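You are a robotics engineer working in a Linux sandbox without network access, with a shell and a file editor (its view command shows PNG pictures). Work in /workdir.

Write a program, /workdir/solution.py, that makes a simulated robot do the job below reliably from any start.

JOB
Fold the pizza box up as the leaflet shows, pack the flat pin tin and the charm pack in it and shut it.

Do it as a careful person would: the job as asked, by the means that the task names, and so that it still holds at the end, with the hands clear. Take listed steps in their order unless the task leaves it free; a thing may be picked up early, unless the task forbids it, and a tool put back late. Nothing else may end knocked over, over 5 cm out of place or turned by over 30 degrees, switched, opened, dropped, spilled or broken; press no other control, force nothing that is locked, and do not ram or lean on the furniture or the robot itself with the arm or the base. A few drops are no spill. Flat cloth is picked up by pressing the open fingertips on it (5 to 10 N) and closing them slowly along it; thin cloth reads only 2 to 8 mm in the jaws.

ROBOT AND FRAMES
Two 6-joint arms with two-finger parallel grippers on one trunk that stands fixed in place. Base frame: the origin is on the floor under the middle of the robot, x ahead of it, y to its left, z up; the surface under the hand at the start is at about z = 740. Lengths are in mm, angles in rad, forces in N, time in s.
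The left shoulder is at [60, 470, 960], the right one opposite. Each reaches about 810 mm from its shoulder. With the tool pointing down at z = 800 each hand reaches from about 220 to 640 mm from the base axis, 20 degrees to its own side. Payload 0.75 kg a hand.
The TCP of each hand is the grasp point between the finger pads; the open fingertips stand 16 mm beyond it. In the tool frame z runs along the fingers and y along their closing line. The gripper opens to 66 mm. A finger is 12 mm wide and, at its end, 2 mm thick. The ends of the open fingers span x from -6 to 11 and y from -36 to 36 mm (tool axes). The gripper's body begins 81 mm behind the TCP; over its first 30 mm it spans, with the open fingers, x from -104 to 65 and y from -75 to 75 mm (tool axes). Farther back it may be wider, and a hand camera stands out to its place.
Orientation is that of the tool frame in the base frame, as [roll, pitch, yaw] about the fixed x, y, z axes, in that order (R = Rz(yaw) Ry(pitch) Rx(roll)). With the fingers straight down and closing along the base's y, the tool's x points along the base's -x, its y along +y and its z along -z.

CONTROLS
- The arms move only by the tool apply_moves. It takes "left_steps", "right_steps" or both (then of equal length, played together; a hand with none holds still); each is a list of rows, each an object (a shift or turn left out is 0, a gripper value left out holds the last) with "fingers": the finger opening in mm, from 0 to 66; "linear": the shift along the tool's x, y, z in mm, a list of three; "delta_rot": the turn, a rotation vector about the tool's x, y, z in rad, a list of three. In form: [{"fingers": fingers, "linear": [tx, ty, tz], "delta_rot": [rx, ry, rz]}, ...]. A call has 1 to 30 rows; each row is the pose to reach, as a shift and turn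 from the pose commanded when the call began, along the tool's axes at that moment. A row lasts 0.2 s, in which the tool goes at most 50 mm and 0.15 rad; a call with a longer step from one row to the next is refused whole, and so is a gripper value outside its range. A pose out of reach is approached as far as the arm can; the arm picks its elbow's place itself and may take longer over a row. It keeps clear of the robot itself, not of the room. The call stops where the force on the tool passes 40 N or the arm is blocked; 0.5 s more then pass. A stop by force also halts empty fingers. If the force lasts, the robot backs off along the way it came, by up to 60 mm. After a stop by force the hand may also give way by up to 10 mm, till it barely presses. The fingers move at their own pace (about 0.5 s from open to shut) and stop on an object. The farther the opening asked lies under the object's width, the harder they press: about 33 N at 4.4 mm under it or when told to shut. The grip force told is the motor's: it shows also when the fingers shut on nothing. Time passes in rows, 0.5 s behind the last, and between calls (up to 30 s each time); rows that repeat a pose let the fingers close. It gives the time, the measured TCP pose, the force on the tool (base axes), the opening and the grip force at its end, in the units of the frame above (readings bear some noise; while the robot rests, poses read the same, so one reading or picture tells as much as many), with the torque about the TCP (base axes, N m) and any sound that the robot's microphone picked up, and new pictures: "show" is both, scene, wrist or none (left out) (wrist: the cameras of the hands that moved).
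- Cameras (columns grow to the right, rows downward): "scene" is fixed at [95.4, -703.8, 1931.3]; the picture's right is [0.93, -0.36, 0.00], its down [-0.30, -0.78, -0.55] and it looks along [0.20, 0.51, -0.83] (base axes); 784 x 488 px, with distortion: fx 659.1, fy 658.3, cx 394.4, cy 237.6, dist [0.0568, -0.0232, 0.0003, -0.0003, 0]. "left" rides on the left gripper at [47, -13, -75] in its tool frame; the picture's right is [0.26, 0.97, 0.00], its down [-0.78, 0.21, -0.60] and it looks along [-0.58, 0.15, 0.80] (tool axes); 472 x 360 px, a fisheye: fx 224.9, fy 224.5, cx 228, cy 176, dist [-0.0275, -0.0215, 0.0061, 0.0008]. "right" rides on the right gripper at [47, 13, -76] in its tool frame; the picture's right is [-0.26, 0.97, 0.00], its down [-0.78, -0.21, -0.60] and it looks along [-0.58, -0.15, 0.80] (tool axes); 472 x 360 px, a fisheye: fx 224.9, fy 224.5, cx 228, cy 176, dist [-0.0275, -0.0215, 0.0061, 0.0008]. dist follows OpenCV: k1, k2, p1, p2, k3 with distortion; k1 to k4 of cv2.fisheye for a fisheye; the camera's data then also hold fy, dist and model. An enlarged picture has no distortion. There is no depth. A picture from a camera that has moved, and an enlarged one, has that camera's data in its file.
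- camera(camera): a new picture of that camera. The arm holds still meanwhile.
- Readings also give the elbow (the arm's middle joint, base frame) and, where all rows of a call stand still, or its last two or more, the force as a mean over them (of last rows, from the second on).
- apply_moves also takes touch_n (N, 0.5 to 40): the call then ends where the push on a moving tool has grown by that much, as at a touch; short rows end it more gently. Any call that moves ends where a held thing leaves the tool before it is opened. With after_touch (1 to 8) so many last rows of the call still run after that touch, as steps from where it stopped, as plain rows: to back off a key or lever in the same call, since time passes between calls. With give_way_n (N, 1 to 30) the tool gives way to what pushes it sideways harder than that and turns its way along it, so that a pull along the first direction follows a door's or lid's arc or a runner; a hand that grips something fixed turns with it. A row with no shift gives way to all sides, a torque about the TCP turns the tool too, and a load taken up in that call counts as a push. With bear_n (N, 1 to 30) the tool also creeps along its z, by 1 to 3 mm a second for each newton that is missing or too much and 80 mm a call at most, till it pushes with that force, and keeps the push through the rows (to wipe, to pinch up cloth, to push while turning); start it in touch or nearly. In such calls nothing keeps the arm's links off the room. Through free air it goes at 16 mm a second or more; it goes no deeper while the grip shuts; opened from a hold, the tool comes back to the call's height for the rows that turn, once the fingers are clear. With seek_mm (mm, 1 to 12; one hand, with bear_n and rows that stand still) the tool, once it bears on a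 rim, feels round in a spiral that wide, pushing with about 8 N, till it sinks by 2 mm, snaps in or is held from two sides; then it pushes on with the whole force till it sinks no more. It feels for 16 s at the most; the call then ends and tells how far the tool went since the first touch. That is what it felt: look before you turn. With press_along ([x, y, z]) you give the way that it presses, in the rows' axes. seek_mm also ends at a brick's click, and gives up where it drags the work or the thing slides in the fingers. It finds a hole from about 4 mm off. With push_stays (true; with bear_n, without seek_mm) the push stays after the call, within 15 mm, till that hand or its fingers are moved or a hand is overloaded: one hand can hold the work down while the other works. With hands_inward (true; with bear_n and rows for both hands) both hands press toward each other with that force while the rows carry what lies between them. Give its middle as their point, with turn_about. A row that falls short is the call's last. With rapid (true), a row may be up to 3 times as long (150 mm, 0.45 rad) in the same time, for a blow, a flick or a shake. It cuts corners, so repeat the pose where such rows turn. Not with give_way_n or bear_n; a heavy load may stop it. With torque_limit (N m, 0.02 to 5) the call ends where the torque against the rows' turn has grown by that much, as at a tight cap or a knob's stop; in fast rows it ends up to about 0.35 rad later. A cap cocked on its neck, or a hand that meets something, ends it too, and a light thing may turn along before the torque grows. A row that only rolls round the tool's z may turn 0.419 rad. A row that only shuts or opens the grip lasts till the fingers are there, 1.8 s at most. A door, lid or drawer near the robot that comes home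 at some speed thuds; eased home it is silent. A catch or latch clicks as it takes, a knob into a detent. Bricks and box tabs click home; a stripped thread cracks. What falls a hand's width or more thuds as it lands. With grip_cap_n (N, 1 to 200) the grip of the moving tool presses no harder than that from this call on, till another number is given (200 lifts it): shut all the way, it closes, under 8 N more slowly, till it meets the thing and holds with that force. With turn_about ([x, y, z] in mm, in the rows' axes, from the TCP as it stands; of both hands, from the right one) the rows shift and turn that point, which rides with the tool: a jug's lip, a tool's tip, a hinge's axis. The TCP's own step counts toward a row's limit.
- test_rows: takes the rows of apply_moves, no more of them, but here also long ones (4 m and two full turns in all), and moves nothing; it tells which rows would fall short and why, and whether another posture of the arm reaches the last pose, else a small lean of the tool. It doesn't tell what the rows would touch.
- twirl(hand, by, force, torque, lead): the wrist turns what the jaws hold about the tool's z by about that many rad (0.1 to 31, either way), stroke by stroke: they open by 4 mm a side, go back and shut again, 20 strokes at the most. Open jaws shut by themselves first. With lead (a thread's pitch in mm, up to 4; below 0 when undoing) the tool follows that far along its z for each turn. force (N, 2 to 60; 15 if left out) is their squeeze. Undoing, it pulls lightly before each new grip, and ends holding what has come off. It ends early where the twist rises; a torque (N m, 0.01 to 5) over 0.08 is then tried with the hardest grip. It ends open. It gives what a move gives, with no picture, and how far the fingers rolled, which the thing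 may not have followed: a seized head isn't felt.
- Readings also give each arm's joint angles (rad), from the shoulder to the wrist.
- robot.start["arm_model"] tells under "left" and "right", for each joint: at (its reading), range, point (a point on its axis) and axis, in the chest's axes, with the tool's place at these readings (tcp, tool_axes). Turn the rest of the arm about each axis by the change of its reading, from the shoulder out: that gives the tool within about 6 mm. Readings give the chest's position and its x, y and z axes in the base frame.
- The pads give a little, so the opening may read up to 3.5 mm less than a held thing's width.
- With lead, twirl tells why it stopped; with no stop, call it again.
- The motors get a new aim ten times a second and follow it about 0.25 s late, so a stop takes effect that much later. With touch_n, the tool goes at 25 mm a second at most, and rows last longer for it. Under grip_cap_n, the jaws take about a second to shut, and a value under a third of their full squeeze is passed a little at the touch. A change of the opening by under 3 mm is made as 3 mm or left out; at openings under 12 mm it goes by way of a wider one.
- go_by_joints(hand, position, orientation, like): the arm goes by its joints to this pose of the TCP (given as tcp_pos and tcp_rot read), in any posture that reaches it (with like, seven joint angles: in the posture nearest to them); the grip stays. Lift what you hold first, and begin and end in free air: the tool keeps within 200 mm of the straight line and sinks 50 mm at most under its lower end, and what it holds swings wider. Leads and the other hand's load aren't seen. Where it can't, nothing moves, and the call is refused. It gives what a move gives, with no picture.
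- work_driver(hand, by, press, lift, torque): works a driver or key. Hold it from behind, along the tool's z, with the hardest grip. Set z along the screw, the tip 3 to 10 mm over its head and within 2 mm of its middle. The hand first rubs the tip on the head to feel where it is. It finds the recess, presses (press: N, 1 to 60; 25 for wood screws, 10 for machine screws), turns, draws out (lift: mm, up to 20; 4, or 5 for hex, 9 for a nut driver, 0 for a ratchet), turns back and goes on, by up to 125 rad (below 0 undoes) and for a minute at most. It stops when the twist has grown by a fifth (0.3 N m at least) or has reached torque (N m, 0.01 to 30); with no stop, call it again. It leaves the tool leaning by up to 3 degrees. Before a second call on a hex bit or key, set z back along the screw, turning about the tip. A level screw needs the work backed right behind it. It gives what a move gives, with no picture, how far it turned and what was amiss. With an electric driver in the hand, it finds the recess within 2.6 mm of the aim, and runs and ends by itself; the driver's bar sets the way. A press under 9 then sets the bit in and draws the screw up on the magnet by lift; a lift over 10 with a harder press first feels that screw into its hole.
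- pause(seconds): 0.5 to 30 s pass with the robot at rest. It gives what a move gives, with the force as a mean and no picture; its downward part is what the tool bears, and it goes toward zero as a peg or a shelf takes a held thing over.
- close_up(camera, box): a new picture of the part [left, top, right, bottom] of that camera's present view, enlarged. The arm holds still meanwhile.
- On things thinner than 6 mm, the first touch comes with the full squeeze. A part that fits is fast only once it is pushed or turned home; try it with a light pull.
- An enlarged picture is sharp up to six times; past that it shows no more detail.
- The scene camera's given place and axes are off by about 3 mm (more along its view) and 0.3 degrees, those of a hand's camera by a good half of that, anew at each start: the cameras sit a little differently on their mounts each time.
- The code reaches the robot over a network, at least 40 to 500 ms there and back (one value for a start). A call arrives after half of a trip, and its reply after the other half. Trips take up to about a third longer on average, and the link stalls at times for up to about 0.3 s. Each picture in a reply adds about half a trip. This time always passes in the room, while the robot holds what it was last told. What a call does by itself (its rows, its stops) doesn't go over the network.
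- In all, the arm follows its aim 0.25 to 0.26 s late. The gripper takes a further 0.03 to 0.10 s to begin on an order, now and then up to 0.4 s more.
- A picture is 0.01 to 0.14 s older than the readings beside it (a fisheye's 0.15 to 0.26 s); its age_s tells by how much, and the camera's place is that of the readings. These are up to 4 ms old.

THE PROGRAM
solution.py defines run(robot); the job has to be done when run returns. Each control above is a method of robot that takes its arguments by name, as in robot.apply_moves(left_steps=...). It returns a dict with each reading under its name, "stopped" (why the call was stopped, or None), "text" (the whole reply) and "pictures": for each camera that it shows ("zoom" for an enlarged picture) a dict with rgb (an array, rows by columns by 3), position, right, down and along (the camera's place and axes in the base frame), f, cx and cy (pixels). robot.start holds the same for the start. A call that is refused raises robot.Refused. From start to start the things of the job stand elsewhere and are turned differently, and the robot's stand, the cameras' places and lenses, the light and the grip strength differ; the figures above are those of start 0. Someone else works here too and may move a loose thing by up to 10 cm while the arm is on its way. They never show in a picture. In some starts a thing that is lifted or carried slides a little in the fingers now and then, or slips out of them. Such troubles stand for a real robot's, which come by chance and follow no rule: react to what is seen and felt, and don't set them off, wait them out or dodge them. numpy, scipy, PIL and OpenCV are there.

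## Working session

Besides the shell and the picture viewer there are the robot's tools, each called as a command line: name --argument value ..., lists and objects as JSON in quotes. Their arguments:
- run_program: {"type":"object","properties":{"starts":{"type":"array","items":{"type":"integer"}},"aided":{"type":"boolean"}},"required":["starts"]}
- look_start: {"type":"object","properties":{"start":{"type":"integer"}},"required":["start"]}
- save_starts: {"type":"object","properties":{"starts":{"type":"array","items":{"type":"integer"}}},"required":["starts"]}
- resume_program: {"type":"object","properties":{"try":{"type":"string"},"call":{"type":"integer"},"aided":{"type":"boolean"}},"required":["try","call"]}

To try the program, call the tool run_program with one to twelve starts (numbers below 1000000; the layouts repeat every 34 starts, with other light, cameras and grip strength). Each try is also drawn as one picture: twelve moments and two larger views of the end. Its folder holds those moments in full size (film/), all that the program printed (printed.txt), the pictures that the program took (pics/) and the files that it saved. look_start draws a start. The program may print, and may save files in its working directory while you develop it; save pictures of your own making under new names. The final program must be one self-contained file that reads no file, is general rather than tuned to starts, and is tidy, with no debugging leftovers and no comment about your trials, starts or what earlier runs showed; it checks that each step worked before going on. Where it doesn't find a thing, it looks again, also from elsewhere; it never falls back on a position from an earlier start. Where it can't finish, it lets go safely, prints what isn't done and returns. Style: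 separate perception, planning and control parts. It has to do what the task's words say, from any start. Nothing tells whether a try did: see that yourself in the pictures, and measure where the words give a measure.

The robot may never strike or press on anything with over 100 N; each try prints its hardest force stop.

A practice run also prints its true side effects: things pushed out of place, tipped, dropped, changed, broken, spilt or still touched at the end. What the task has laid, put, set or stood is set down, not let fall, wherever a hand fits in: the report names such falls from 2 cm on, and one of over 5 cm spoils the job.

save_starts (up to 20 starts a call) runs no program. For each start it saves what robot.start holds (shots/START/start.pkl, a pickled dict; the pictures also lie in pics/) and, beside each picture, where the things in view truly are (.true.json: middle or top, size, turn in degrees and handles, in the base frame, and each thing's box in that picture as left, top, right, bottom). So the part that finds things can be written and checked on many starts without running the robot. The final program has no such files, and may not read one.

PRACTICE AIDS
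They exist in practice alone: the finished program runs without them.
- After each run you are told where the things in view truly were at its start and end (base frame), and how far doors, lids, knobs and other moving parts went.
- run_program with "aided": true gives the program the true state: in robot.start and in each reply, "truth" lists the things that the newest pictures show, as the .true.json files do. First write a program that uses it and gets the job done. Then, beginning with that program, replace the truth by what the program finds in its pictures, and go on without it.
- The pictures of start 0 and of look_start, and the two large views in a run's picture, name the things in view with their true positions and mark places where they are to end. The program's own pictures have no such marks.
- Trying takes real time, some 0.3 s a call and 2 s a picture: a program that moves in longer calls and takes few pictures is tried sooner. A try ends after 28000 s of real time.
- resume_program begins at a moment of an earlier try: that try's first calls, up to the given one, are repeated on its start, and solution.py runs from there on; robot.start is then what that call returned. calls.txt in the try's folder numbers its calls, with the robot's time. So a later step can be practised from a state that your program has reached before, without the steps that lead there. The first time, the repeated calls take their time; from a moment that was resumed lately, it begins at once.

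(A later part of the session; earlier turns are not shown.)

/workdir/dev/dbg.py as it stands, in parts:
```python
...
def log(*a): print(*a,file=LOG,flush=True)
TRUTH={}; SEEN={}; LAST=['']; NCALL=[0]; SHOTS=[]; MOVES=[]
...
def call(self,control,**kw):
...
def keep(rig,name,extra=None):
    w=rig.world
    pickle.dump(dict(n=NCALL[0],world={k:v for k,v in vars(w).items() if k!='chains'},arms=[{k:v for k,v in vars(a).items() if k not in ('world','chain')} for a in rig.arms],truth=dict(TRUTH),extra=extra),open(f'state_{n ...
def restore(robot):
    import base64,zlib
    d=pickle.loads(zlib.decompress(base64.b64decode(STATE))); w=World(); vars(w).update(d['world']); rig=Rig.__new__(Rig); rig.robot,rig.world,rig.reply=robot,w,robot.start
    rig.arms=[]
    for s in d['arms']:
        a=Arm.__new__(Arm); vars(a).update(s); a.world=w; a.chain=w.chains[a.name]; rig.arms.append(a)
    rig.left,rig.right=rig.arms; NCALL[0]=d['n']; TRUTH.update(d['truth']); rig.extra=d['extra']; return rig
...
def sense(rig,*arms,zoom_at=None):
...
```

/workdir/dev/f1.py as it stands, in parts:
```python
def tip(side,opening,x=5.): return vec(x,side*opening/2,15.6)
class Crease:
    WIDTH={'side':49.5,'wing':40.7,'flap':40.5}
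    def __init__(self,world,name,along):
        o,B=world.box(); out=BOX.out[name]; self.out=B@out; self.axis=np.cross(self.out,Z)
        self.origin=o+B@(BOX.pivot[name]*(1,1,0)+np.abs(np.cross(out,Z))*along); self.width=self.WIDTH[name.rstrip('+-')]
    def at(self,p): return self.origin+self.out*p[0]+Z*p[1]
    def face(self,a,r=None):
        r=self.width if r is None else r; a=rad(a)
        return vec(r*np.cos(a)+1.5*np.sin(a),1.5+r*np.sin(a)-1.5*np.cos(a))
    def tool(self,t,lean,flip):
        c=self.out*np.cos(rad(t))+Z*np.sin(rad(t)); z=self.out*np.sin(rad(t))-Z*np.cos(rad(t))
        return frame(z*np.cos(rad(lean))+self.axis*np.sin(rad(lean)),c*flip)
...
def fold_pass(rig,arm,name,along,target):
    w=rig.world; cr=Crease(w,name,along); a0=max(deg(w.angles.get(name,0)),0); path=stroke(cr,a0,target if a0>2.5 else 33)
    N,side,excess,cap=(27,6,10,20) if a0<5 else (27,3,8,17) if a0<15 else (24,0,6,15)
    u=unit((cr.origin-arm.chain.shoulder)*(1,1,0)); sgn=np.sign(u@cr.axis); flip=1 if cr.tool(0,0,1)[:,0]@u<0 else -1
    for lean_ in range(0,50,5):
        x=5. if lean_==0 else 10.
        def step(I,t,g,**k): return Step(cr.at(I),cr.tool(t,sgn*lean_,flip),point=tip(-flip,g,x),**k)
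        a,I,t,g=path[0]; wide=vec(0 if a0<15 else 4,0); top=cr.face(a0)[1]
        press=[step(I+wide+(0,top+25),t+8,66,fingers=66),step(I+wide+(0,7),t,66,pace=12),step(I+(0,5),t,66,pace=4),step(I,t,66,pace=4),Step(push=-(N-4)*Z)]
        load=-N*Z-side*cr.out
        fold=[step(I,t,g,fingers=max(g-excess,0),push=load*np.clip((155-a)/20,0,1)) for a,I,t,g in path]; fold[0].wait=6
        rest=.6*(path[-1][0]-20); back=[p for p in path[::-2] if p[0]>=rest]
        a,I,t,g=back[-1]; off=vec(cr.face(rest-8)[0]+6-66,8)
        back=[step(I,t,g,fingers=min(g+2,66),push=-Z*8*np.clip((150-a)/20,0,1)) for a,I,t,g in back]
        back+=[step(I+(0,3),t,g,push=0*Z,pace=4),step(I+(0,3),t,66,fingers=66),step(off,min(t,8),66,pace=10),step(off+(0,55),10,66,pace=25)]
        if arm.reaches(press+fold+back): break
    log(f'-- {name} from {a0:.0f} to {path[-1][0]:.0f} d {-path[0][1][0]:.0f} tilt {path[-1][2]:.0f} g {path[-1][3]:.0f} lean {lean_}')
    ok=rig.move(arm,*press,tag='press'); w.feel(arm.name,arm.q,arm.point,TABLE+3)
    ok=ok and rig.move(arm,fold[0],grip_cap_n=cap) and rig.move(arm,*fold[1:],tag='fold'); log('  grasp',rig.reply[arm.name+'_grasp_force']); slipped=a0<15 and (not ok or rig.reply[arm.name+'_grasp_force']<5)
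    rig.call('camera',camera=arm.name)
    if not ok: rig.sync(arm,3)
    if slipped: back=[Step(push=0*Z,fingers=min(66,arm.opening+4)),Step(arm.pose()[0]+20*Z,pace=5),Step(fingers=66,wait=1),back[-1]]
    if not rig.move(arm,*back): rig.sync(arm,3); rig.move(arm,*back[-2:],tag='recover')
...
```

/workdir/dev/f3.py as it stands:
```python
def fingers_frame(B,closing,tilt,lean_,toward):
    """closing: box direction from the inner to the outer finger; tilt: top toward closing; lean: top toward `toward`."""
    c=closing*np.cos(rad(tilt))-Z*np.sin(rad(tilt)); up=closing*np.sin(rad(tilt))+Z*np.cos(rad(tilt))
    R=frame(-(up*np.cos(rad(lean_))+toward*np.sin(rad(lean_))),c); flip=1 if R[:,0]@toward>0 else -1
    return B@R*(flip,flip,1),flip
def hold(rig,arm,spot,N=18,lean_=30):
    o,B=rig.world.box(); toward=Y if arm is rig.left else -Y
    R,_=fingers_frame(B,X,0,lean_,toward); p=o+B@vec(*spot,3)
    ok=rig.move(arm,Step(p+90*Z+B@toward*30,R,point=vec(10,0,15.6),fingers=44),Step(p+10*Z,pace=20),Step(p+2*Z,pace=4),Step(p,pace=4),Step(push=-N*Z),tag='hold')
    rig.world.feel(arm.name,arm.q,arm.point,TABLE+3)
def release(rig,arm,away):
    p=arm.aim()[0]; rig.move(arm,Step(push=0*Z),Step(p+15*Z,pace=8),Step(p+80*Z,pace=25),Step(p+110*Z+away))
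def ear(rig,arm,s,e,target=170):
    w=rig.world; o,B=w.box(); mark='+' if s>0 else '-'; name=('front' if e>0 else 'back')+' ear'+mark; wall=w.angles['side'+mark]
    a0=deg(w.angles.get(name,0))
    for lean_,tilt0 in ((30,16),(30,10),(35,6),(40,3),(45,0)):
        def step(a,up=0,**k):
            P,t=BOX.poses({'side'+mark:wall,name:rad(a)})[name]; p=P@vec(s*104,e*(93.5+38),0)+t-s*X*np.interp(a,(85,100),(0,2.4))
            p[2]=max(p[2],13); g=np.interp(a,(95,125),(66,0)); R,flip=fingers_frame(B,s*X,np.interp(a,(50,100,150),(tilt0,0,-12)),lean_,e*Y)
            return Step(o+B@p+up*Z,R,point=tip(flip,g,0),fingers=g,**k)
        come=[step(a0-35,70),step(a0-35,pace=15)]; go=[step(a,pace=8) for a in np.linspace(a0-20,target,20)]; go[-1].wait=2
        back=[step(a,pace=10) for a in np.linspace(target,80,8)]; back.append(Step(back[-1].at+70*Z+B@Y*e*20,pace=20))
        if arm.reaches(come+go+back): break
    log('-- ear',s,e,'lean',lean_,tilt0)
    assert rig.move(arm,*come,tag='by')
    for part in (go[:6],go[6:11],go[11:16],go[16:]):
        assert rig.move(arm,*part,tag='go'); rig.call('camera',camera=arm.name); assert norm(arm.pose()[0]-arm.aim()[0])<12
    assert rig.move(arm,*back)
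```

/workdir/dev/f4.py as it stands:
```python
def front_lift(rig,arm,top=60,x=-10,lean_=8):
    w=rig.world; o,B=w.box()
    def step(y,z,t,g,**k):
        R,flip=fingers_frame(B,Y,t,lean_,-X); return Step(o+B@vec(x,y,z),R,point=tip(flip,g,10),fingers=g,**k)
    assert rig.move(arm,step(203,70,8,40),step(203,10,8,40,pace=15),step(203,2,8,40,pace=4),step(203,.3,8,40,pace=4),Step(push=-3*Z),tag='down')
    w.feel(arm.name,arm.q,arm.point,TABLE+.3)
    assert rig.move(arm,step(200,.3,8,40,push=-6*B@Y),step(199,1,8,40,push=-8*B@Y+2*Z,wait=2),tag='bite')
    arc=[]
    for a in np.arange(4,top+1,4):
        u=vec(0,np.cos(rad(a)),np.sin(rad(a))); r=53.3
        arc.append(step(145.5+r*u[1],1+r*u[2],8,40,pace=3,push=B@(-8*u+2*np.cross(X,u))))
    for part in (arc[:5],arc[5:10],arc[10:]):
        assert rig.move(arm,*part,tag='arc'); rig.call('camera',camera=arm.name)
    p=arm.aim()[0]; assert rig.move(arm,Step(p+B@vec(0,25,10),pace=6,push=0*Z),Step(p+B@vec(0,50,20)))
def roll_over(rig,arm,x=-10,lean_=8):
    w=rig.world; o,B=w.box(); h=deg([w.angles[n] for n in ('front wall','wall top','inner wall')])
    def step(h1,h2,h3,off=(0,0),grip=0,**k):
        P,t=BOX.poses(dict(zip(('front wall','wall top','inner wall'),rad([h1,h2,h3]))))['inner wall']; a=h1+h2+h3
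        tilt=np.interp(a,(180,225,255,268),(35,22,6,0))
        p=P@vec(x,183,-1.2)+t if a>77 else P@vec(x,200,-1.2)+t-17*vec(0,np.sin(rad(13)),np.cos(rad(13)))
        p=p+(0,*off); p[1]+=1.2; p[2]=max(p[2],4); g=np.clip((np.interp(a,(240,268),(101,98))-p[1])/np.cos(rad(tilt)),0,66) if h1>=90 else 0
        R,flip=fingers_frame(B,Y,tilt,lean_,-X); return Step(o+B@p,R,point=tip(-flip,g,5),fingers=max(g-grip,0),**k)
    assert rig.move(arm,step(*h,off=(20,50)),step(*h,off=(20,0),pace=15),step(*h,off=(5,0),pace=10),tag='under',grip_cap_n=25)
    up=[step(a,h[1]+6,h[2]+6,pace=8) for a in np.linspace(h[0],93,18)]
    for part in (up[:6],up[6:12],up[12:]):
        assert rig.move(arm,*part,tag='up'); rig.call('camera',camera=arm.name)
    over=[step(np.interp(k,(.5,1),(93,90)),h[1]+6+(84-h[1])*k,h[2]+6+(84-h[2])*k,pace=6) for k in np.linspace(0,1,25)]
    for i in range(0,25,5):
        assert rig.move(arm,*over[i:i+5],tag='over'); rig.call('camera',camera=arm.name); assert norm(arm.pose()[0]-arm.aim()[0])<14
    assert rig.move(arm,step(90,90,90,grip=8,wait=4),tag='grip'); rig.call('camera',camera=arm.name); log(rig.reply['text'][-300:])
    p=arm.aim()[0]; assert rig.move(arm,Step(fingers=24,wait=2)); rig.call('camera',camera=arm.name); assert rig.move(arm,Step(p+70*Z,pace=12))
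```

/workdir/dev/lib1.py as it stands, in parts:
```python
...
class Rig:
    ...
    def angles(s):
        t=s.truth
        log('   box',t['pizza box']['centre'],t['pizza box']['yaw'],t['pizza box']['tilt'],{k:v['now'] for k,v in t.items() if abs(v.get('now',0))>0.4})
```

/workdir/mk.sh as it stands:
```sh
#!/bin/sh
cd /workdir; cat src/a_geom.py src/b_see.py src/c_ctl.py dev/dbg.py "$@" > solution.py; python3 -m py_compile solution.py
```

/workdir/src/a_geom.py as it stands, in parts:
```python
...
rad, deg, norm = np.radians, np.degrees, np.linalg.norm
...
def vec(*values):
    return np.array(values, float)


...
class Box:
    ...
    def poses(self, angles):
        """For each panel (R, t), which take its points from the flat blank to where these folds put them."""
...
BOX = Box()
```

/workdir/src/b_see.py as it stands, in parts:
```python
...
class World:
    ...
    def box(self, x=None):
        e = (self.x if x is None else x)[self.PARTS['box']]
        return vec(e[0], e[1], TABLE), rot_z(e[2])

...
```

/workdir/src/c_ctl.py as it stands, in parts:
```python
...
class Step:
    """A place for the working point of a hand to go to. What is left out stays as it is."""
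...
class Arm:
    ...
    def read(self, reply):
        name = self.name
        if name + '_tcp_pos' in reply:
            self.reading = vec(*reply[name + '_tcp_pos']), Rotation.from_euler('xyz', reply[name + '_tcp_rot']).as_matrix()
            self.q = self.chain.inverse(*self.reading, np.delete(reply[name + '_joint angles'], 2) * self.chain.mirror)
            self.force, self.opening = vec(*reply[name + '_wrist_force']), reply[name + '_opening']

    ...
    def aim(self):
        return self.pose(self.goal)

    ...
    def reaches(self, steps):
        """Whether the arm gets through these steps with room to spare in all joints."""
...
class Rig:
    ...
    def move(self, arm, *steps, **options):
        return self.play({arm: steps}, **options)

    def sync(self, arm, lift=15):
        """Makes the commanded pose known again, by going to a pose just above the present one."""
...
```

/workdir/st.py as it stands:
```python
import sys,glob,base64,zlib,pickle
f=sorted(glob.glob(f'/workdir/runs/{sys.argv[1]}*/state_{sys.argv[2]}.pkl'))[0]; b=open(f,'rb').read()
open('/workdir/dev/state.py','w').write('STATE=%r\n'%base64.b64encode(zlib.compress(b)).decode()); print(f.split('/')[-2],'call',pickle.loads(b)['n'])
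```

View /workdir/m0.png

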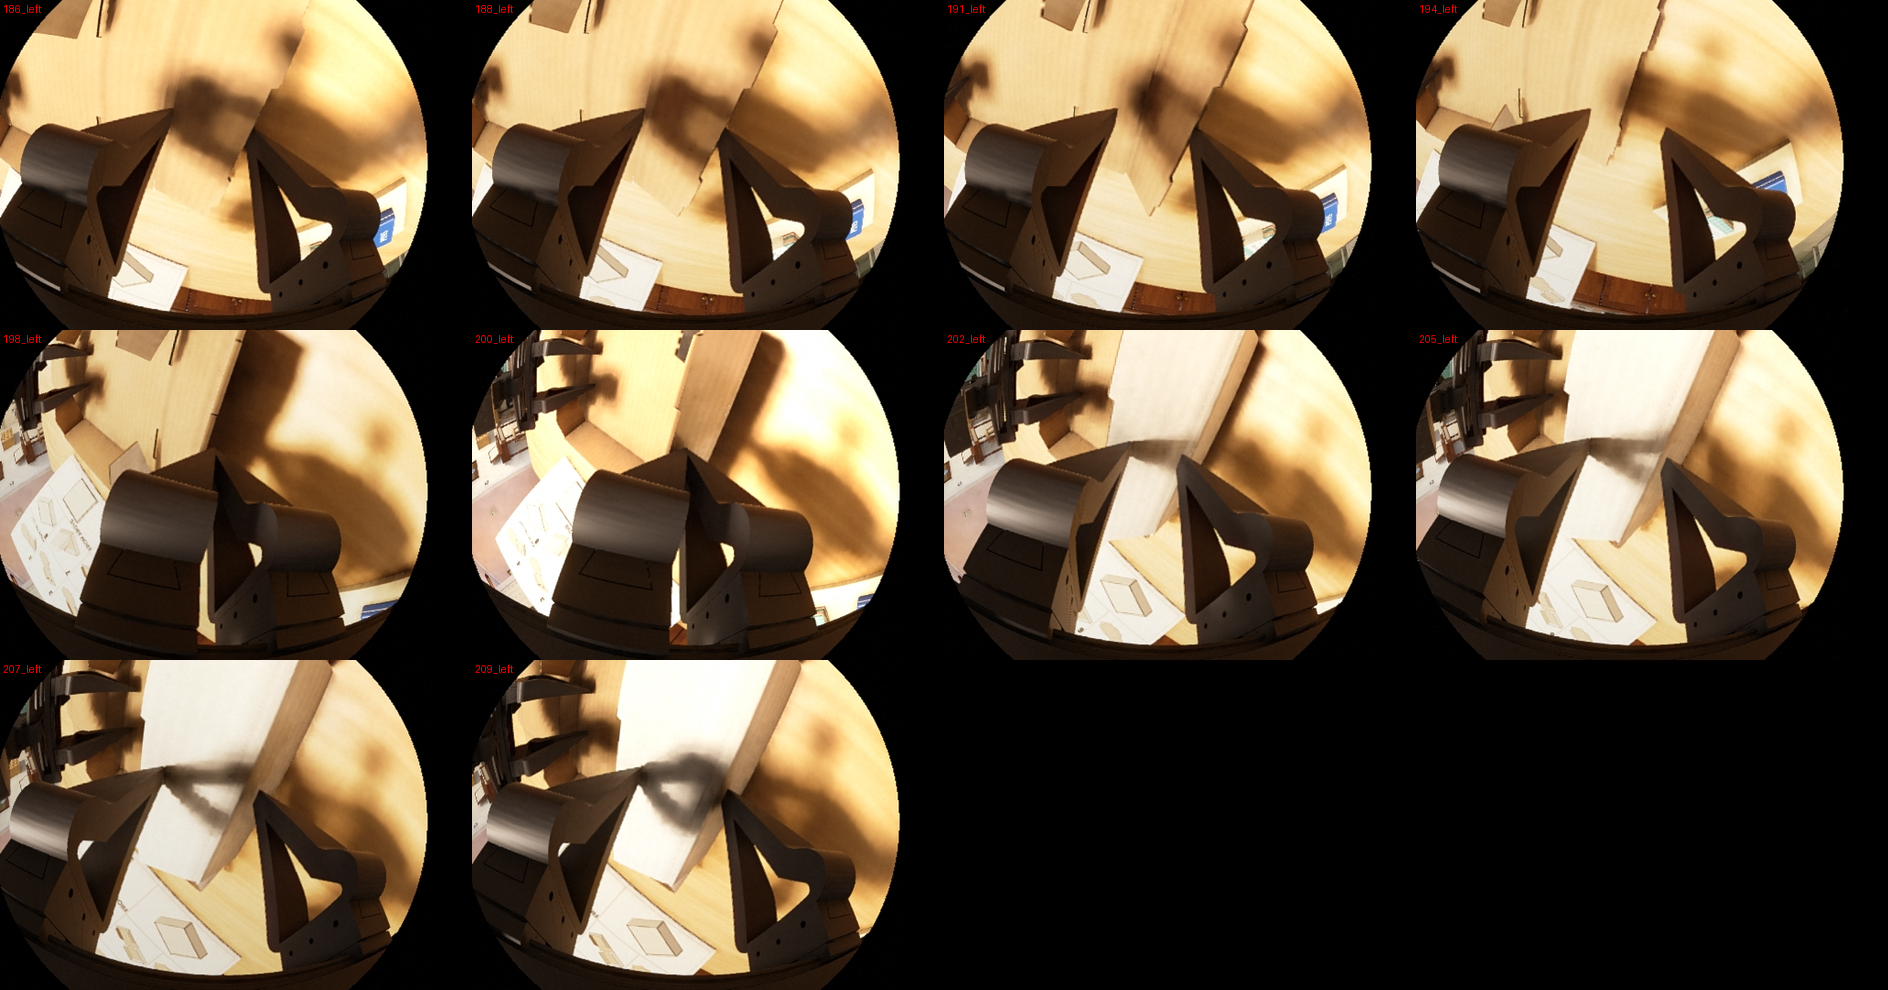

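```bash
cd /workdir && cat > dev/e16.py <<'E'
def run(robot):
    rig=restore(robot); L,R=rig.arms; w=rig.world; o,B=w.box()
    fold_pass(rig,R,'side-',-30,158); sense(rig,R)
    fold_pass(rig,R,'side+',-30,168); sense(rig,R)
    keep(rig,'sides2')
E
python3 st.py 029 sides; ./mk.sh dev/state.py dev/f1.py dev/f3.py dev/f4.py dev/e16.py
```

```text
029_start22 call 87
```

resume_program --try "029_start22" --call 87 --aided true

```text
start 22: the program ran to its end; ended at 246 s after 15 calls; force stops 0; side effects: none; picture: runs/036_start22/film.png
truly, at the start (base frame, mm): pizza box middle [440.0, -40.0, 741.0], turned -180.0 degrees; flat pin tin middle [493.0, 300.0, 756.0], turned -125.0 degrees; pizza box inside top [440.0, -42.0, 743.0], turned -180.0 degrees; charm pack middle [574.0, 252.0, 756.0], turned -116.0 degrees; pizza box inner wall middle [440.0, 136.0, 741.0], turned to 0.0 degrees (shut 90.0, open 0.0); notions board middle [533.0, 276.0, 744.0], turned -121.0 degrees; pizza box wall top middle [440.0, 109.0, 741.0], turned to -0.0 degrees (shut 90.0, open 0.0); pizza box right side middle [324.0, -40.0, 741.0], turned to 0.0 degrees (shut 90.0, open 0.0); pizza box right back ear middle [324.0, -161.0, 741.0], turned to 0.0 degrees (shut 90.0, open 0.0); pizza box front wall middle [440.0, 81.0, 741.0], turned to -0.0 degrees (shut 90.0, open 0.0); pizza box back wall middle [440.0, -162.0, 741.0], turned to -0.0 degrees (shut 90.0, open 0.0); pizza box right front ear middle [324.0, 82.0, 741.0], turned to -0.0 degrees (shut 90.0, open 0.0); pizza box left front ear middle [556.0, 82.0, 741.0], turned to -0.0 degrees (shut 90.0, open 0.0); pizza box right lid wing middle [334.0, -281.0, 741.0], turned to 0.0 degrees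 (shut 90.0, open 0.0); pizza box lid middle [440.0, -278.0, 741.0], turned to 0.0 degrees (shut 90.0, open 0.0); pizza box left side middle [556.0, -40.0, 741.0], turned to 0.0 degrees (shut 90.0, open 0.0)
truly, at the end (base frame, mm): pizza box middle [419.0, -95.0, 742.0], turned -180.0 degrees; flat pin tin middle [493.0, 300.0, 756.0], turned -125.0 degrees; pizza box inside top [419.0, -97.0, 743.0], turned -180.0 degrees; charm pack middle [574.0, 252.0, 756.0], turned -116.0 degrees; pizza box left side middle [515.0, -95.0, 766.0], turned to 80.4 degrees (shut 90.0, open 0.0); pizza box left back ear middle [515.0, -216.0, 766.0], turned to -0.9 degrees (shut 90.0, open 0.0); pizza box back wall middle [419.0, -216.0, 741.0], turned to -0.0 degrees (shut 90.0, open 0.0); pizza box left front ear middle [515.0, 28.0, 766.0], turned to -0.9 degrees (shut 90.0, open 0.0); pizza box front wall middle [419.0, 26.0, 742.0], turned to 0.0 degrees (shut 90.0, open 0.0); pizza box right side middle [323.0, -95.0, 766.0], turned to 80.2 degrees (shut 90.0, open 0.0); pizza box wall top middle [419.0, 54.0, 742.0], turned to 0.0 degrees (shut 90.0, open 0.0); pizza box right back ear middle [322.0, -216.0, 765.0], turned to -2.1 degrees (shut 90.0, open 0.0); pizza box left lid wing middle [525.0, -335.0, 742.0], turned to 0.0 degrees (shut 90.0, open 0.0); pizza box inner wall middle [419.0, 82.0, 742.0], turned to 0.0 degrees (shut 90.0, open 0.0); pizza box right front ear middle [322.0, 27.0, 765.0], turned to -2.0 degrees (shut 90.0, open 0.0); pizza box lid middle [419.0, -332.0, 741.0], turned to 0.0 degrees (shut 90.0, open 0.0)
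truly, parts that move: pizza box inner wall turns from 90 (shut) to 0 (open) degrees: 0 at the start, 0 to 0 on the way, 0 at the end; pizza box wall top turns from 90 (shut) to 0 (open) degrees: -0 at the start, -0 to -0 on the way, 0 at the end; pizza box right side turns from 90 (shut) to 0 (open) degrees: 0 at the start, 0 to 140.2 on the way, 80.2 at the end; pizza box right back ear turns from 90 (shut) to 0 (open) degrees: 0 at the start, -11.4 to 0 on the way, -2.1 at the end; pizza box front wall turns from 90 (shut) to 0 (open) degrees: -0 at the start, -0 to 0.1 on the way, 0 at the end; pizza box back wall turns from 90 (shut) to 0 (open) degrees: -0 at the start, -0 to -0 on the way, -0 at the end; pizza box right front ear turns from 90 (shut) to 0 (open) degrees: -0 at the start, -11.1 to -0 on the way, -2 at the end; pizza box left front ear turns from 90 (shut) to 0 (open) degrees: -0 at the start, -7.1 to -0 on the way, -0.9 at the end
```

```bash
cd /workdir && cut -c1-200 runs/036_start22/log.txt
```

```text
-- side- from 74 to 158 d 42 tilt 24 g 28 lean 10
#88 r press aim [-49.5 -30.    3. ] err [ 2.3  0.6 -0.4] rot [ 0.2 -0.3 -0. ] F [-0.7 -2.3 16.3] o 66.0
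#90 r fold aim [-37.5 -30.    3. ] err [0.1 3.  7.9] rot [0.6 0.  0.3] F [11.6  9.4  1.5] o 23.7
  grasp 2.7
  #91 T box=[435.0, -91.0, 741.0] 178.0 0 -side=140.1 -back ear=-10.5 -front ear=-10.2 +side=74.4
  #93 T box=[439.0, -94.0, 741.0] 178.0 0 -side=80.5 -back ear=-2.1 -front ear=-2.0
-- side+ from 74 to 168 d 42 tilt 15 g 25 lean 5
#95 r press aim [ 49.5 -30.    3. ] err [-0.8 -0.3  0.1] rot [-0.   0.   0.1] F [-5.8 -5.3 19.4] o 66.0
#98 r fold aim [ 37.5 -30.    3. ] err [ 8.5  0.3 11.8] rot [ 0.3 -1.6  0.2] F [ -9.1 -11.6  10.8] o 19.3
  grasp 1.8
  #99 T box=[435.0, -94.0, 741.0] 179.0 0 +front ear=-6.5 +side=138.5 +back ear=-6.7
  #101 T box=[419.0, -95.0, 742.0] -180.0 0 +front ear=-0.9 +side=80.4 +back ear=-0.9
== state sides2 at call 102
```

```bash
cd /workdir && python3 - <<'E'
s=open('dev/f3.py').read()
s=s.replace("wall=w.angles['side'+mark]","wall=rad(82)")
s=s.replace("def step(a,up=0,**k):","def step(a,up=0,wall=wall,**k):")
s=s.replace("back=[step(a,pace=10) for a in np.linspace(target,80,8)]","back=[step(a,pace=10,wall=rad(89)) for a in np.linspace(target,.6*target-22,8)]")
s=s.replace("for part in (go[:6],go[6:11],go[11:16],go[16:]):","for part in (go,):")
open('dev/f3.py','w').write(s)
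s=open('dev/f4.py').read()
s=s.replace("for part in (arc[:5],arc[5:10],arc[10:]):","for part in (arc,):")
s=s.replace("for part in (up[:6],up[6:12],up[12:]):","for part in (up,):")
s=s.replace("        R,flip=fingers_frame(B,Y,tilt,lean_,-X); return Step(o+B@p,R,point=tip(-flip,g,5),fingers=max(g-grip,0),**k)",
"        k.setdefault('push',B@P@Z*np.interp(a,(110,180,240,265),(0,8,8,0)))\n        R,flip=fingers_frame(B,Y,tilt,lean_,-X); return Step(o+B@p,R,point=tip(-flip,g,5),fingers=max(g-grip,0),**k)")
s=s.replace("np.linspace(h[0],93,18)","np.linspace(h[0],90,18)").replace("np.interp(k,(.5,1),(93,90))","90").replace("<14","<20")
open('dev/f4.py','w').write(s)
E
cat > dev/e17.py <<'E'
def run(robot):
    rig=restore(robot); L,R=rig.arms; w=rig.world; o,B=w.box()
    rig.move(R,Step(R.aim()[0]+vec(-40,-140,50))); rig.sync(L)
    hold(rig,L,(0,120))
    for s in (1,-1): ear(rig,R,s,-1,165); sense(rig,R,L)
    release(rig,L,vec(0,80,0)); hold(rig,R,(0,-75),N=22)
    for s in (1,-1): ear(rig,L,s,1,152); sense(rig,L,R)
    keep(rig,'ears')
    front_lift(rig,L); sense(rig,L,R)
    keep(rig,'lifted')
    roll_over(rig,L); sense(rig,L,R)
    keep(rig,'front')
E
python3 st.py 036 sides2; ./mk.sh dev/state.py dev/f1.py dev/f3.py dev/f4.py dev/e17.py
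```

```text
036_start22 call 102
```

resume_program --try "036_start22" --call 102 --aided true

```text
start 22: the program ran to its end; ended at 376 s after 62 calls; force stops 0; side effects: swap box is still touched; picture: runs/037_start22/film.png
truly, at the start (base frame, mm): pizza box middle [440.0, -40.0, 741.0], turned -180.0 degrees; flat pin tin middle [493.0, 300.0, 756.0], turned -125.0 degrees; pizza box inside top [440.0, -42.0, 743.0], turned -180.0 degrees; charm pack middle [574.0, 252.0, 756.0], turned -116.0 degrees; pizza box inner wall middle [440.0, 136.0, 741.0], turned to 0.0 degrees (shut 90.0, open 0.0); notions board middle [533.0, 276.0, 744.0], turned -121.0 degrees; pizza box wall top middle [440.0, 109.0, 741.0], turned to -0.0 degrees (shut 90.0, open 0.0); pizza box right side middle [324.0, -40.0, 741.0], turned to 0.0 degrees (shut 90.0, open 0.0); pizza box right back ear middle [324.0, -161.0, 741.0], turned to 0.0 degrees (shut 90.0, open 0.0); pizza box front wall middle [440.0, 81.0, 741.0], turned to -0.0 degrees (shut 90.0, open 0.0); pizza box back wall middle [440.0, -162.0, 741.0], turned to -0.0 degrees (shut 90.0, open 0.0); pizza box right front ear middle [324.0, 82.0, 741.0], turned to -0.0 degrees (shut 90.0, open 0.0); pizza box left front ear middle [556.0, 82.0, 741.0], turned to -0.0 degrees (shut 90.0, open 0.0); pizza box right lid wing middle [334.0, -281.0, 741.0], turned to 0.0 degrees (shut 90.0, open 0.0); pizza box lid middle [440.0, -278.0, 741.0], turned to 0.0 degrees (shut 90.0, open 0.0); pizza box left side middle [556.0, -40.0, 741.0], turned to 0.0 degrees (shut 90.0, open 0.0)
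truly, at the end (base frame, mm): pizza box middle [422.0, -95.0, 741.0], turned 180.0 degrees; flat pin tin middle [493.0, 300.0, 756.0], turned -125.0 degrees; pizza box inside top [422.0, -97.0, 743.0], turned 180.0 degrees; charm pack middle [574.0, 252.0, 756.0], turned -116.0 degrees; pizza box back wall middle [421.0, -216.0, 741.0], turned to 0.0 degrees (shut 90.0, open 0.0); pizza box right back ear middle [349.0, -190.0, 773.0], turned to 86.0 degrees (shut 90.0, open 0.0); pizza box left back ear middle [499.0, -191.0, 775.0], turned to 85.6 degrees (shut 90.0, open 0.0); pizza box right front ear middle [351.0, 4.0, 773.0], turned to 79.8 degrees (shut 90.0, open 0.0); pizza box left front ear middle [499.0, 2.0, 776.0], turned to 80.7 degrees (shut 90.0, open 0.0); pizza box front wall middle [423.0, 26.0, 742.0], turned to 0.2 degrees (shut 90.0, open 0.0); pizza box wall top middle [423.0, 54.0, 742.0], turned to -0.2 degrees (shut 90.0, open 0.0); pizza box right side middle [323.0, -94.0, 765.0], turned to 72.8 degrees (shut 90.0, open 0.0); pizza box left side middle [524.0, -96.0, 764.0], turned to 64.3 degrees (shut 90.0, open 0.0); pizza box inner wall middle [423.0, 82.0, 742.0], turned to -0.1 degrees (shut 90.0, open 0.0); pizza box lid middle [420.0, -332.0, 741.0], turned to -0.0 degrees (shut 90.0, open 0.0); pizza box left lid wing middle [526.0, -336.0, 742.0], turned to 0.0 degrees (shut 90.0, open 0.0)
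truly, parts that move: pizza box inner wall turns from 90 (shut) to 0 (open) degrees: 0 at the start, -0.2 to 0 on the way, -0.1 at the end; pizza box wall top turns from 90 (shut) to 0 (open) degrees: -0 at the start, -0.3 to -0 on the way, -0.2 at the end; pizza box right side turns from 90 (shut) to 0 (open) degrees: 0 at the start, 0 to 140.2 on the way, 72.8 at the end; pizza box right back ear turns from 90 (shut) to 0 (open) degrees: 0 at the start, -11.4 to 158.3 on the way, 86 at the end; pizza box front wall turns from 90 (shut) to 0 (open) degrees: -0 at the start, -0 to 0.5 on the way, 0.2 at the end; pizza box back wall turns from 90 (shut) to 0 (open) degrees: -0 at the start, -0.2 to -0 on the way, 0 at the end; pizza box right front ear turns from 90 (shut) to 0 (open) degrees: -0 at the start, -11.1 to 149.4 on the way, 79.8 at the end; pizza box left front ear turns from 90 (shut) to 0 (open) degrees: -0 at the start, -7.1 to 150.5 on the way, 80.7 at the end
```

```bash
cd /workdir && cut -c1-200 runs/037_start22/log.txt
```

```text
#105 l hold aim [ -0. 120.   3.] err [ 0.5 -0.5 -0.7] rot [-0.  -0.3 -0.1] F [-8.7  9.4 15.7] o 43.9
-- ear 1 -1 lean 30 16
#106 r by aim [ 116.5 -123.4   13. ] err [-3.1 -1.3 -2.7] rot [-0.1  0.7  0.1] F [-15.6  -4.6   4.2] o 66.0
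#107 r go aim [ 79.7 -57.2  15.5] err [-1.2 -0.6 -1. ] rot [-0.1  0.   0. ] F [-13.1  -6.5   4. ] o 0.0
  #108 T box=[419.0, -95.0, 742.0] -180.0 0 -side=80.2 -back ear=-2.1 -front ear=-2.0 +side=72.5 +back ear=159.0
  #110 T +back ear=85.7
-- ear -1 -1 lean 30 16
#113 r by aim [-117.1 -122.9   13. ] err [-3.1 -1.  -1. ] rot [-0.3  0.2  0.4] F [-4.8 -2.7  4.7] o 66.0
#114 r go aim [-79.7 -57.2  15.5] err [ 1.  -0.5 -1. ] rot [-0.2 -0.2 -0.3] F [11.3  5.6 -7.7] o 0.0
  #115 T -side=73.2 -back ear=158.3
  #117 T -back ear=86.0
#121 r hold aim [ -0. -75.   3.] err [ 0.6  0.2 -0.6] rot [-0.1 -0.4  0.1] F [-11.9  -6.5  21.7] o 43.6
-- ear 1 1 lean 35 6
#122 l by aim [116.5 123.4  13. ] err [ 0.4  0.3 -0.4] rot [ 0.1 -0.  -0. ] F [-13.8  10.2   4.9] o 66.0
#123 l go aim [71.9 60.7 16.5] err [ 0.3 -0.1 -0.2] rot [ 0.1 -0.2  0.2] F [-11.4  13.3   5.5] o 0.0
  #124 T box=[420.0, -94.0, 741.0] -180.0 0 +front ear=150.5 +side=77.0
  #126 T +front ear=80.8 +side=64.3
-- ear -1 1 lean 30 16
#129 l by aim [-117.1  122.9   13. ] err [-2.   3.1 -2.4] rot [0.7 0.1 0.1] F [-4.2  6.9  5.8] o 65.8
#130 l go aim [-71.9  60.7  16.5] err [ 0.5 -0.1  0.4] rot [-0.2  0.1  0.2] F [-9.  11.2  4.1] o 0.0
  #131 T -front ear=149.4
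  #133 T -front ear=79.8
== state ears at call 135
#136 l down aim [-10.  203.    0.3] err [-1.2  0.7  1. ] rot [0.1 0.1 0.6] F [ 1.3 -4.  14.4] o 40.5
#137 l bite aim [-10. 199.   1.] err [-0.7 -1.6  0.1] rot [0.  0.2 0.2] F [-12.6  20.7   5.6] o 41.7
#138 l arc aim [-10.  172.2  47.2] err [-4.5 -4.8 -2. ] rot [-0.5  0.1 -0.1] F [-10.1  13.4   1.9] o 40.0
  #139 T box=[422.0, -95.0, 741.0] 180.0 0
== state lifted at call 143
#144 l under aim [-10.  202.4   4. ] err [ 0.5  0.7 -0.9] rot [-0.1 -0.1  0.4] F [-7.3  7.2  5.4] o 0.0
#145 l up aim [-10.   93.6  87.9] err [ 0.9 -0.6  0.8] rot [-0.3  0.2  0.2] F [-9.4 11.1  2.2] o 10.0
#147 l over aim [-10.   78.   82.3] err [-1.1 -2.1  0.4] rot [ 0.   0.1 -0. ] F [-8.7 10.1  3.7] o 28.2
#149 l over aim [-10.   64.8  66.7] err [-2.4 -0.  -3.4] rot [ 0.3  0.1 -0.2] F [-5.3  7.6  4. ] o 44.7
#151 l over aim [-10.   62.4  46.7] err [-2.4  6.5 -9.6] rot [ 1.5  0.7 -0.5] F [-9.1 12.2  3.6] o 44.7
#153 l over aim [-10.   71.3  29.2] err [ 0.8 10.1 -7.9] rot [1.8 0.6 0.1] F [-9.9 14.6  2.9] o 30.9
#155 l over aim [-10.  88.  20.] err [-0.3  1.  -0.1] rot [ 0.2 -0.1 -0.1] F [-12.   20.4   2.7] o 9.9
#157 l grip aim [-10.  88.  20.] err [ 0.6  0.3 -0.1] rot [ 0.2 -0.1 -0.1] F [-2.3  5.1  2.3] o 1.6
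taken
== state front at call 164
```

```bash
cd /workdir && cat > dev/e18.py <<'E'
def run(robot):
    rig=restore(robot); L,R=rig.arms; w=rig.world; o,B=w.box()
    rig.sync(L); hold(rig,L,(0,120),N=22)
    name='side-'; A,flip=fingers_frame(B,-Y,20,12,-X)
    def step(a,F=0,up=0,z=0,r=42,**k):
        P,t=BOX.poses({name:rad(a)})[name]
        return Step(o+B@(P@vec(-91.5-r,-40,z)+t)+up*Z,A,point=vec(0 if z==0 else 10,0,15.6),fingers=0,push=B@P@Z*F,**k)
    def see(tag): rig.call('camera',camera='right'); log('   ',tag,TRUTH['right side']['now'],TRUTH['right back ear']['now'],TRUTH['right front ear']['now'])
    rig.move(R,step(60,up=60),step(60,pace=15))
    rig.move(R,*[step(a,F=(a-80)/8,pace=8) for a in range(80,141,10)],tag='140'); see('140')
    for F in (14,20,26):
        rig.move(R,step(144,F=F,wait=2),tag=f'F{F}'); see(F)
    rig.move(R,*[step(a,F=max(0,a-90)/8,pace=8) for a in range(140,55,-10)]); see('released')
    rig.move(R,*[step(a,F=(a-80)/8,pace=8) for a in range(80,141,10)],step(144,F=26,wait=2),tag='again'); see('again')
    rig.call('pause',seconds=20); see('dwelt')
    rig.move(R,*[step(a,F=max(0,a-90)/8,pace=8) for a in range(140,55,-10)]); see('released')
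    rig.call('pause',seconds=20); see('later')
    a0=TRUTH['right side']['now']
    rig.move(R,step(60,up=50),step(115,z=3,up=50),step(115,z=3,pace=15))
    for d in (4,9,15):
        rig.move(R,step(a0+5,z=3,pace=8),step(a0-d,z=3,pace=4)); see(f'out {d}'); rig.move(R,step(115,z=3,pace=8)); see('released')
    rig.move(R,step(115,z=3,up=50),step(50,up=50),step(50,pace=15),step(70,pace=8),step(92,pace=4)); see('in'); rig.move(R,step(60,pace=6)); see('released')
E
python3 st.py 036 sides2; ./mk.sh dev/state.py dev/f1.py dev/f3.py dev/f4.py dev/e18.py
```

```text
036_start22 call 102
```

resume_program --try "036_start22" --call 102 --aided true

```text
start 22: the program ran to its end; ended at 346 s after 38 calls; force stops 0; side effects: swap box front is still touched; picture: runs/038_start22/film.png
truly, at the start (base frame, mm): pizza box middle [440.0, -40.0, 741.0], turned -180.0 degrees; flat pin tin middle [493.0, 300.0, 756.0], turned -125.0 degrees; pizza box inside top [440.0, -42.0, 743.0], turned -180.0 degrees; charm pack middle [574.0, 252.0, 756.0], turned -116.0 degrees; pizza box inner wall middle [440.0, 136.0, 741.0], turned to 0.0 degrees (shut 90.0, open 0.0); notions board middle [533.0, 276.0, 744.0], turned -121.0 degrees; pizza box wall top middle [440.0, 109.0, 741.0], turned to -0.0 degrees (shut 90.0, open 0.0); pizza box right side middle [324.0, -40.0, 741.0], turned to 0.0 degrees (shut 90.0, open 0.0); pizza box right back ear middle [324.0, -161.0, 741.0], turned to 0.0 degrees (shut 90.0, open 0.0); pizza box front wall middle [440.0, 81.0, 741.0], turned to -0.0 degrees (shut 90.0, open 0.0); pizza box back wall middle [440.0, -162.0, 741.0], turned to -0.0 degrees (shut 90.0, open 0.0); pizza box right front ear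 middle [324.0, 82.0, 741.0], turned to -0.0 degrees (shut 90.0, open 0.0); pizza box left front ear middle [556.0, 82.0, 741.0], turned to -0.0 degrees (shut 90.0, open 0.0); pizza box right lid wing middle [334.0, -281.0, 741.0], turned to 0.0 degrees (shut 90.0, open 0.0); pizza box lid middle [440.0, -278.0, 741.0], turned to 0.0 degrees (shut 90.0, open 0.0); pizza box left side middle [556.0, -40.0, 741.0], turned to 0.0 degrees (shut 90.0, open 0.0)
truly, at the end (base frame, mm): pizza box middle [423.0, -95.0, 742.0], turned -179.0 degrees; flat pin tin middle [493.0, 300.0, 756.0], turned -125.0 degrees; pizza box inside top [423.0, -97.0, 743.0], turned -179.0 degrees; charm pack middle [574.0, 252.0, 756.0], turned -116.0 degrees; pizza box front wall middle [420.0, 26.0, 741.0], turned to -0.0 degrees (shut 90.0, open 0.0); pizza box wall top middle [419.0, 54.0, 741.0], turned to 0.1 degrees (shut 90.0, open 0.0); pizza box right side middle [330.0, -98.0, 766.0], turned to 88.4 degrees (shut 90.0, open 0.0); pizza box inner wall middle [419.0, 81.0, 742.0], turned to -0.0 degrees (shut 90.0, open 0.0); pizza box right back ear middle [327.0, -218.0, 766.0], turned to -13.5 degrees (shut 90.0, open 0.0); pizza box left front ear middle [516.0, 29.0, 766.0], turned to -0.9 degrees (shut 90.0, open 0.0); pizza box right front ear middle [321.0, 24.0, 766.0], turned to -13.3 degrees (shut 90.0, open 0.0); pizza box left side middle [518.0, -93.0, 766.0], turned to 80.4 degrees (shut 90.0, open 0.0); pizza box back wall middle [425.0, -217.0, 742.0], turned to -0.0 degrees (shut 90.0, open 0.0); pizza box right lid wing middle [322.0, -338.0, 742.0], turned to 0.0 degrees (shut 90.0, open 0.0); pizza box left back ear middle [521.0, -214.0, 766.0], turned to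 -0.9 degrees (shut 90.0, open 0.0); pizza box lid middle [428.0, -333.0, 742.0], turned to -0.0 degrees (shut 90.0, open 0.0)
truly, parts that move: pizza box inner wall turns from 90 (shut) to 0 (open) degrees: 0 at the start, 0 to 0 on the way, -0 at the end; pizza box wall top turns from 90 (shut) to 0 (open) degrees: -0 at the start, -0 to 0.1 on the way, 0.1 at the end; pizza box right side turns from 90 (shut) to 0 (open) degrees: 0 at the start, 0 to 148 on the way, 88.4 at the end; pizza box right back ear turns from 90 (shut) to 0 (open) degrees: 0 at the start, -28 to 0 on the way, -13.5 at the end; pizza box front wall turns from 90 (shut) to 0 (open) degrees: -0 at the start, -0 to -0 on the way, -0 at the end; pizza box back wall turns from 90 (shut) to 0 (open) degrees: -0 at the start, -0 to -0 on the way, -0 at the end; pizza box right front ear turns from 90 (shut) to 0 (open) degrees: -0 at the start, -27.8 to -0 on the way, -13.3 at the end; pizza box left front ear turns from 90 (shut) to 0 (open) degrees: -0 at the start, -0.9 to -0 on the way, -0.9 at the end
```

```bash
cd /workdir && grep -v ' T ' runs/038_start22/log.txt | cut -c1-200
```

```text
#104 l hold aim [ -0. 120.   3.] err [ 1.  -0.2 -0.6] rot [ 0.  -0.3 -0. ] F [-7.8  8.9 20.7] o 43.9
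#106 r 140 aim [-60.3 -40.   29.6] err [-0.5 -0.1  1.3] rot [ 0.2 -0.3  0.3] F [-14.5  -8.6  12.2] o 0.0
    140 140.5 -7.2 -7.3
#108 r F14 aim [-58.4 -40.   27.4] err [-0.3  0.   0.6] rot [ 0.1 -0.2  0.3] F [-15.1  -7.5  13.3] o 0.0
    14 144.4 -17.2 -17.0
#110 r F20 aim [-58.4 -40.   27.4] err [ 1.1 -0.1 -0.2] rot [ 0.3 -0.4  0.4] F [-14.   -2.8  12.4] o 0.0
    20 145.9 -22.0 -21.7
#112 r F26 aim [-58.4 -40.   27.4] err [ 3.3 -0.6 -1.5] rot [ 0.1 -0.7 -0. ] F [-15.7  -4.1  11.5] o 0.0
    26 147.8 -26.9 -26.5
    released 87.3 -10.9 -10.8
#116 r again aim [-58.4 -40.   27.4] err [ 3.3 -1.  -1.7] rot [-0.1 -0.6 -0.3] F [-15.5  -6.5  14. ] o 0.0
    again 146.9 -24.1 -23.9
    dwelt 148.0 -28.0 -27.8
    released 88.4 -13.5 -13.3
    later 88.4 -13.5 -13.3
    out 4 79.0 -13.5 -13.3
    released 78.7 -13.5 -13.3
    out 9 74.7 -13.5 -13.3
    released 74.7 -13.5 -13.3
    out 15 71.4 -13.5 -13.3
    released 71.5 -13.5 -13.3
    in 89.2 -13.5 -13.3
    released 88.4 -13.5 -13.3
```

```bash
cd /workdir && python3 - <<'E'
s=open('dev/f3.py').read()
s=s.replace("wall=rad(82)","wall=rad(80)").replace("pace=10,wall=rad(89)","pace=12,wall=rad(74)")
s=s.replace("come=[step(a0-35,70),step(a0-35,pace=15)]; go=[step(a,pace=8) for a in np.linspace(a0-20,target,20)]","come=[step(a0-28,70),step(a0-28,pace=15)]; go=[step(a,pace=8) for a in np.linspace(a0-15,target,20)]")
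s+='''
def sweep(rig,arm,name,along,target):
    w=rig.world; o,B=w.box(); cr=Crease(w,name,along); a0=deg(w.angles[name]); toward=Y if arm is rig.left else -Y; out=BOX.out[name]
    for t0,lean_ in ((20,15),(10,20),(5,25),(0,25),(0,30),(0,35),(0,40),(0,45)):
        def step(a,off=(0,0),F=1,**k):
            t=np.interp(a,(45,90),(t0,0)); R,flip=fingers_frame(B,out,t,lean_,toward); E=cr.face(a)
            p=E-min(12,E[1]-1.5)*vec(np.sin(rad(t)),np.cos(rad(t))) if a<90-t else cr.face(a,cr.width-12)
            b=rad(max(a,80)); push=(Z*np.cos(b)-cr.out*np.sin(b))*F*(np.interp(a,(20,60,90,135,150),(8,5,6,10,16)) if target>100 else 2)
            return Step(cr.at(p+off),R,point=tip(flip,66,10),fingers=66,push=push,**k)
        come=[step(a0,(10,60),0),step(a0,(8,6),0,pace=15),step(a0,(4,0),0,pace=5)]
        go=[step(a,pace=7) for a in np.linspace(a0,target,int((target-a0)/7)+2)]; go[-1].wait=2
        back=[step(a,F=0,pace=10) for a in np.linspace(target,78,int((target-78)/10)+2)]+[step(78,(8,45),0,pace=20)]
        if arm.reaches(come+go+back): break
    log('-- sweep',name,'tilt',t0,'lean',lean_)
    assert rig.move(arm,*come,tag='by') and rig.move(arm,*go,tag='go'); rig.call('camera',camera=arm.name)
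    assert rig.move(arm,*back)
'''
open('dev/f3.py','w').write(s)
s=open('dev/f1.py').read()
s=s.replace("'flap':40.5}","'flap':40.5,'wall top':54.6}")
s=s.replace("a0=max(deg(w.angles.get(name,0)),0);","a0=max(deg(w.angles.get(name,0)+(w.angles['inner wall']*.87 if name=='wall top' else 0)),0);")
s=s.replace("    if not ok: rig.sync(arm,3)","    if not ok: rig.sync(arm,3); log('  (both lost)')")
open('dev/f1.py','w').write(s)
E
cat > dev/e17.py <<'E'
def run(robot):
    rig=restore(robot); L,R=rig.arms; w=rig.world; o,B=w.box()
    rig.sync(L); hold(rig,L,(0,120),N=22)
    for n in ('side+','side-'): sweep(rig,R,n,-40,149); sense(rig,R)
    for s in (1,-1): ear(rig,R,s,-1,168); sense(rig,R,L)
    release(rig,L,vec(0,80,0)); hold(rig,R,(0,-75),N=22)
    for s in (1,-1): ear(rig,L,s,1,160); sense(rig,L,R)
    for n in ('side-','side+'): sweep(rig,L,n,50,93); sense(rig,L)
    keep(rig,'ears')
    fold_pass(rig,L,'wall top',-10,40); sense(rig,L,R)
    keep(rig,'lifted')
E
python3 st.py 036 sides2; ./mk.sh dev/state.py dev/f1.py dev/f3.py dev/f4.py dev/e17.py
```

```text
036_start22 call 102
```

resume_program --try "036_start22" --call 102 --aided true

```text
start 22: the program ran to its end; ended at 384 s after 66 calls; force stops 1, the hardest at 40 N; side effects: swap box is still touched; swap box right back ear is still touched; swap box left back ear is still touched; picture: runs/039_start22/film.png
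truly, at the start (base frame, mm): pizza box middle [440.0, -40.0, 741.0], turned -180.0 degrees; flat pin tin middle [493.0, 300.0, 756.0], turned -125.0 degrees; pizza box inside top [440.0, -42.0, 743.0], turned -180.0 degrees; charm pack middle [574.0, 252.0, 756.0], turned -116.0 degrees; pizza box inner wall middle [440.0, 136.0, 741.0], turned to 0.0 degrees (shut 90.0, open 0.0); notions board middle [533.0, 276.0, 744.0], turned -121.0 degrees; pizza box wall top middle [440.0, 109.0, 741.0], turned to -0.0 degrees (shut 90.0, open 0.0); pizza box right side middle [324.0, -40.0, 741.0], turned to 0.0 degrees (shut 90.0, open 0.0); pizza box right back ear middle [324.0, -161.0, 741.0], turned to 0.0 degrees (shut 90.0, open 0.0); pizza box front wall middle [440.0, 81.0, 741.0], turned to -0.0 degrees (shut 90.0, open 0.0); pizza box back wall middle [440.0, -162.0, 741.0], turned to -0.0 degrees (shut 90.0, open 0.0); pizza box right front ear middle [324.0, 82.0, 741.0], turned to -0.0 degrees (shut 90.0, open 0.0); pizza box left front ear middle [556.0, 82.0, 741.0], turned to -0.0 degrees (shut 90.0, open 0.0); pizza box right lid wing middle [334.0, -281.0, 741.0], turned to 0.0 degrees (shut 90.0, open 0.0); pizza box lid middle [440.0, -278.0, 741.0], turned to 0.0 degrees (shut 90.0, open 0.0); pizza box left side middle [556.0, -40.0, 741.0], turned to 0.0 degrees (shut 90.0, open 0.0)
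truly, at the end (base frame, mm): pizza box middle [421.0, -96.0, 741.0], turned 180.0 degrees; flat pin tin middle [493.0, 300.0, 756.0], turned -125.0 degrees; pizza box inside top [421.0, -98.0, 743.0], turned 180.0 degrees; charm pack middle [574.0, 252.0, 756.0], turned -116.0 degrees; pizza box back wall middle [420.0, -218.0, 741.0], turned to 0.0 degrees (shut 90.0, open 0.0); pizza box left back ear middle [487.0, -189.0, 770.0], turned to 91.8 degrees (shut 90.0, open 0.0); pizza box right back ear middle [352.0, -190.0, 769.0], turned to 88.7 degrees (shut 90.0, open 0.0); pizza box inner wall middle [422.0, 80.0, 743.0], turned to 2.4 degrees (shut 90.0, open 0.0); pizza box wall top middle [422.0, 53.0, 741.0], turned to -0.0 degrees (shut 90.0, open 0.0); pizza box front wall middle [421.0, 25.0, 741.0], turned to -0.0 degrees (shut 90.0, open 0.0); pizza box right front ear middle [355.0, 0.0, 770.0], turned to 83.6 degrees (shut 90.0, open 0.0); pizza box left front ear middle [487.0, -1.0, 770.0], turned to 84.7 degrees (shut 90.0, open 0.0); pizza box left side middle [515.0, -97.0, 766.0], turned to 82.1 degrees (shut 90.0, open 0.0); pizza box right side middle [326.0, -96.0, 766.0], turned to 82.2 degrees (shut 90.0, open 0.0); pizza box lid middle [419.0, -334.0, 741.0], turned to -0.0 degrees (shut 90.0, open 0.0); pizza box left lid wing middle [525.0, -338.0, 742.0], turned to 0.0 degrees (shut 90.0, open 0.0)
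truly, parts that move: pizza box inner wall turns from 90 (shut) to 0 (open) degrees: 0 at the start, 0 to 17.2 on the way, 2.4 at the end; pizza box wall top turns from 90 (shut) to 0 (open) degrees: -0 at the start, -0 to 12.5 on the way, -0 at the end; pizza box right side turns from 90 (shut) to 0 (open) degrees: 0 at the start, 0 to 143.4 on the way, 82.2 at the end; pizza box right back ear turns from 90 (shut) to 0 (open) degrees: 0 at the start, -12.7 to 163.2 on the way, 88.7 at the end; pizza box front wall turns from 90 (shut) to 0 (open) degrees: -0 at the start, -0.1 to -0 on the way, -0 at the end; pizza box back wall turns from 90 (shut) to 0 (open) degrees: -0 at the start, -0.2 to -0 on the way, 0 at the end; pizza box right front ear turns from 90 (shut) to 0 (open) degrees: -0 at the start, -12.7 to 154.1 on the way, 83.6 at the end; pizza box left front ear turns from 90 (shut) to 0 (open) degrees: -0 at the start, -9.5 to 156.9 on the way, 84.7 at the end
```

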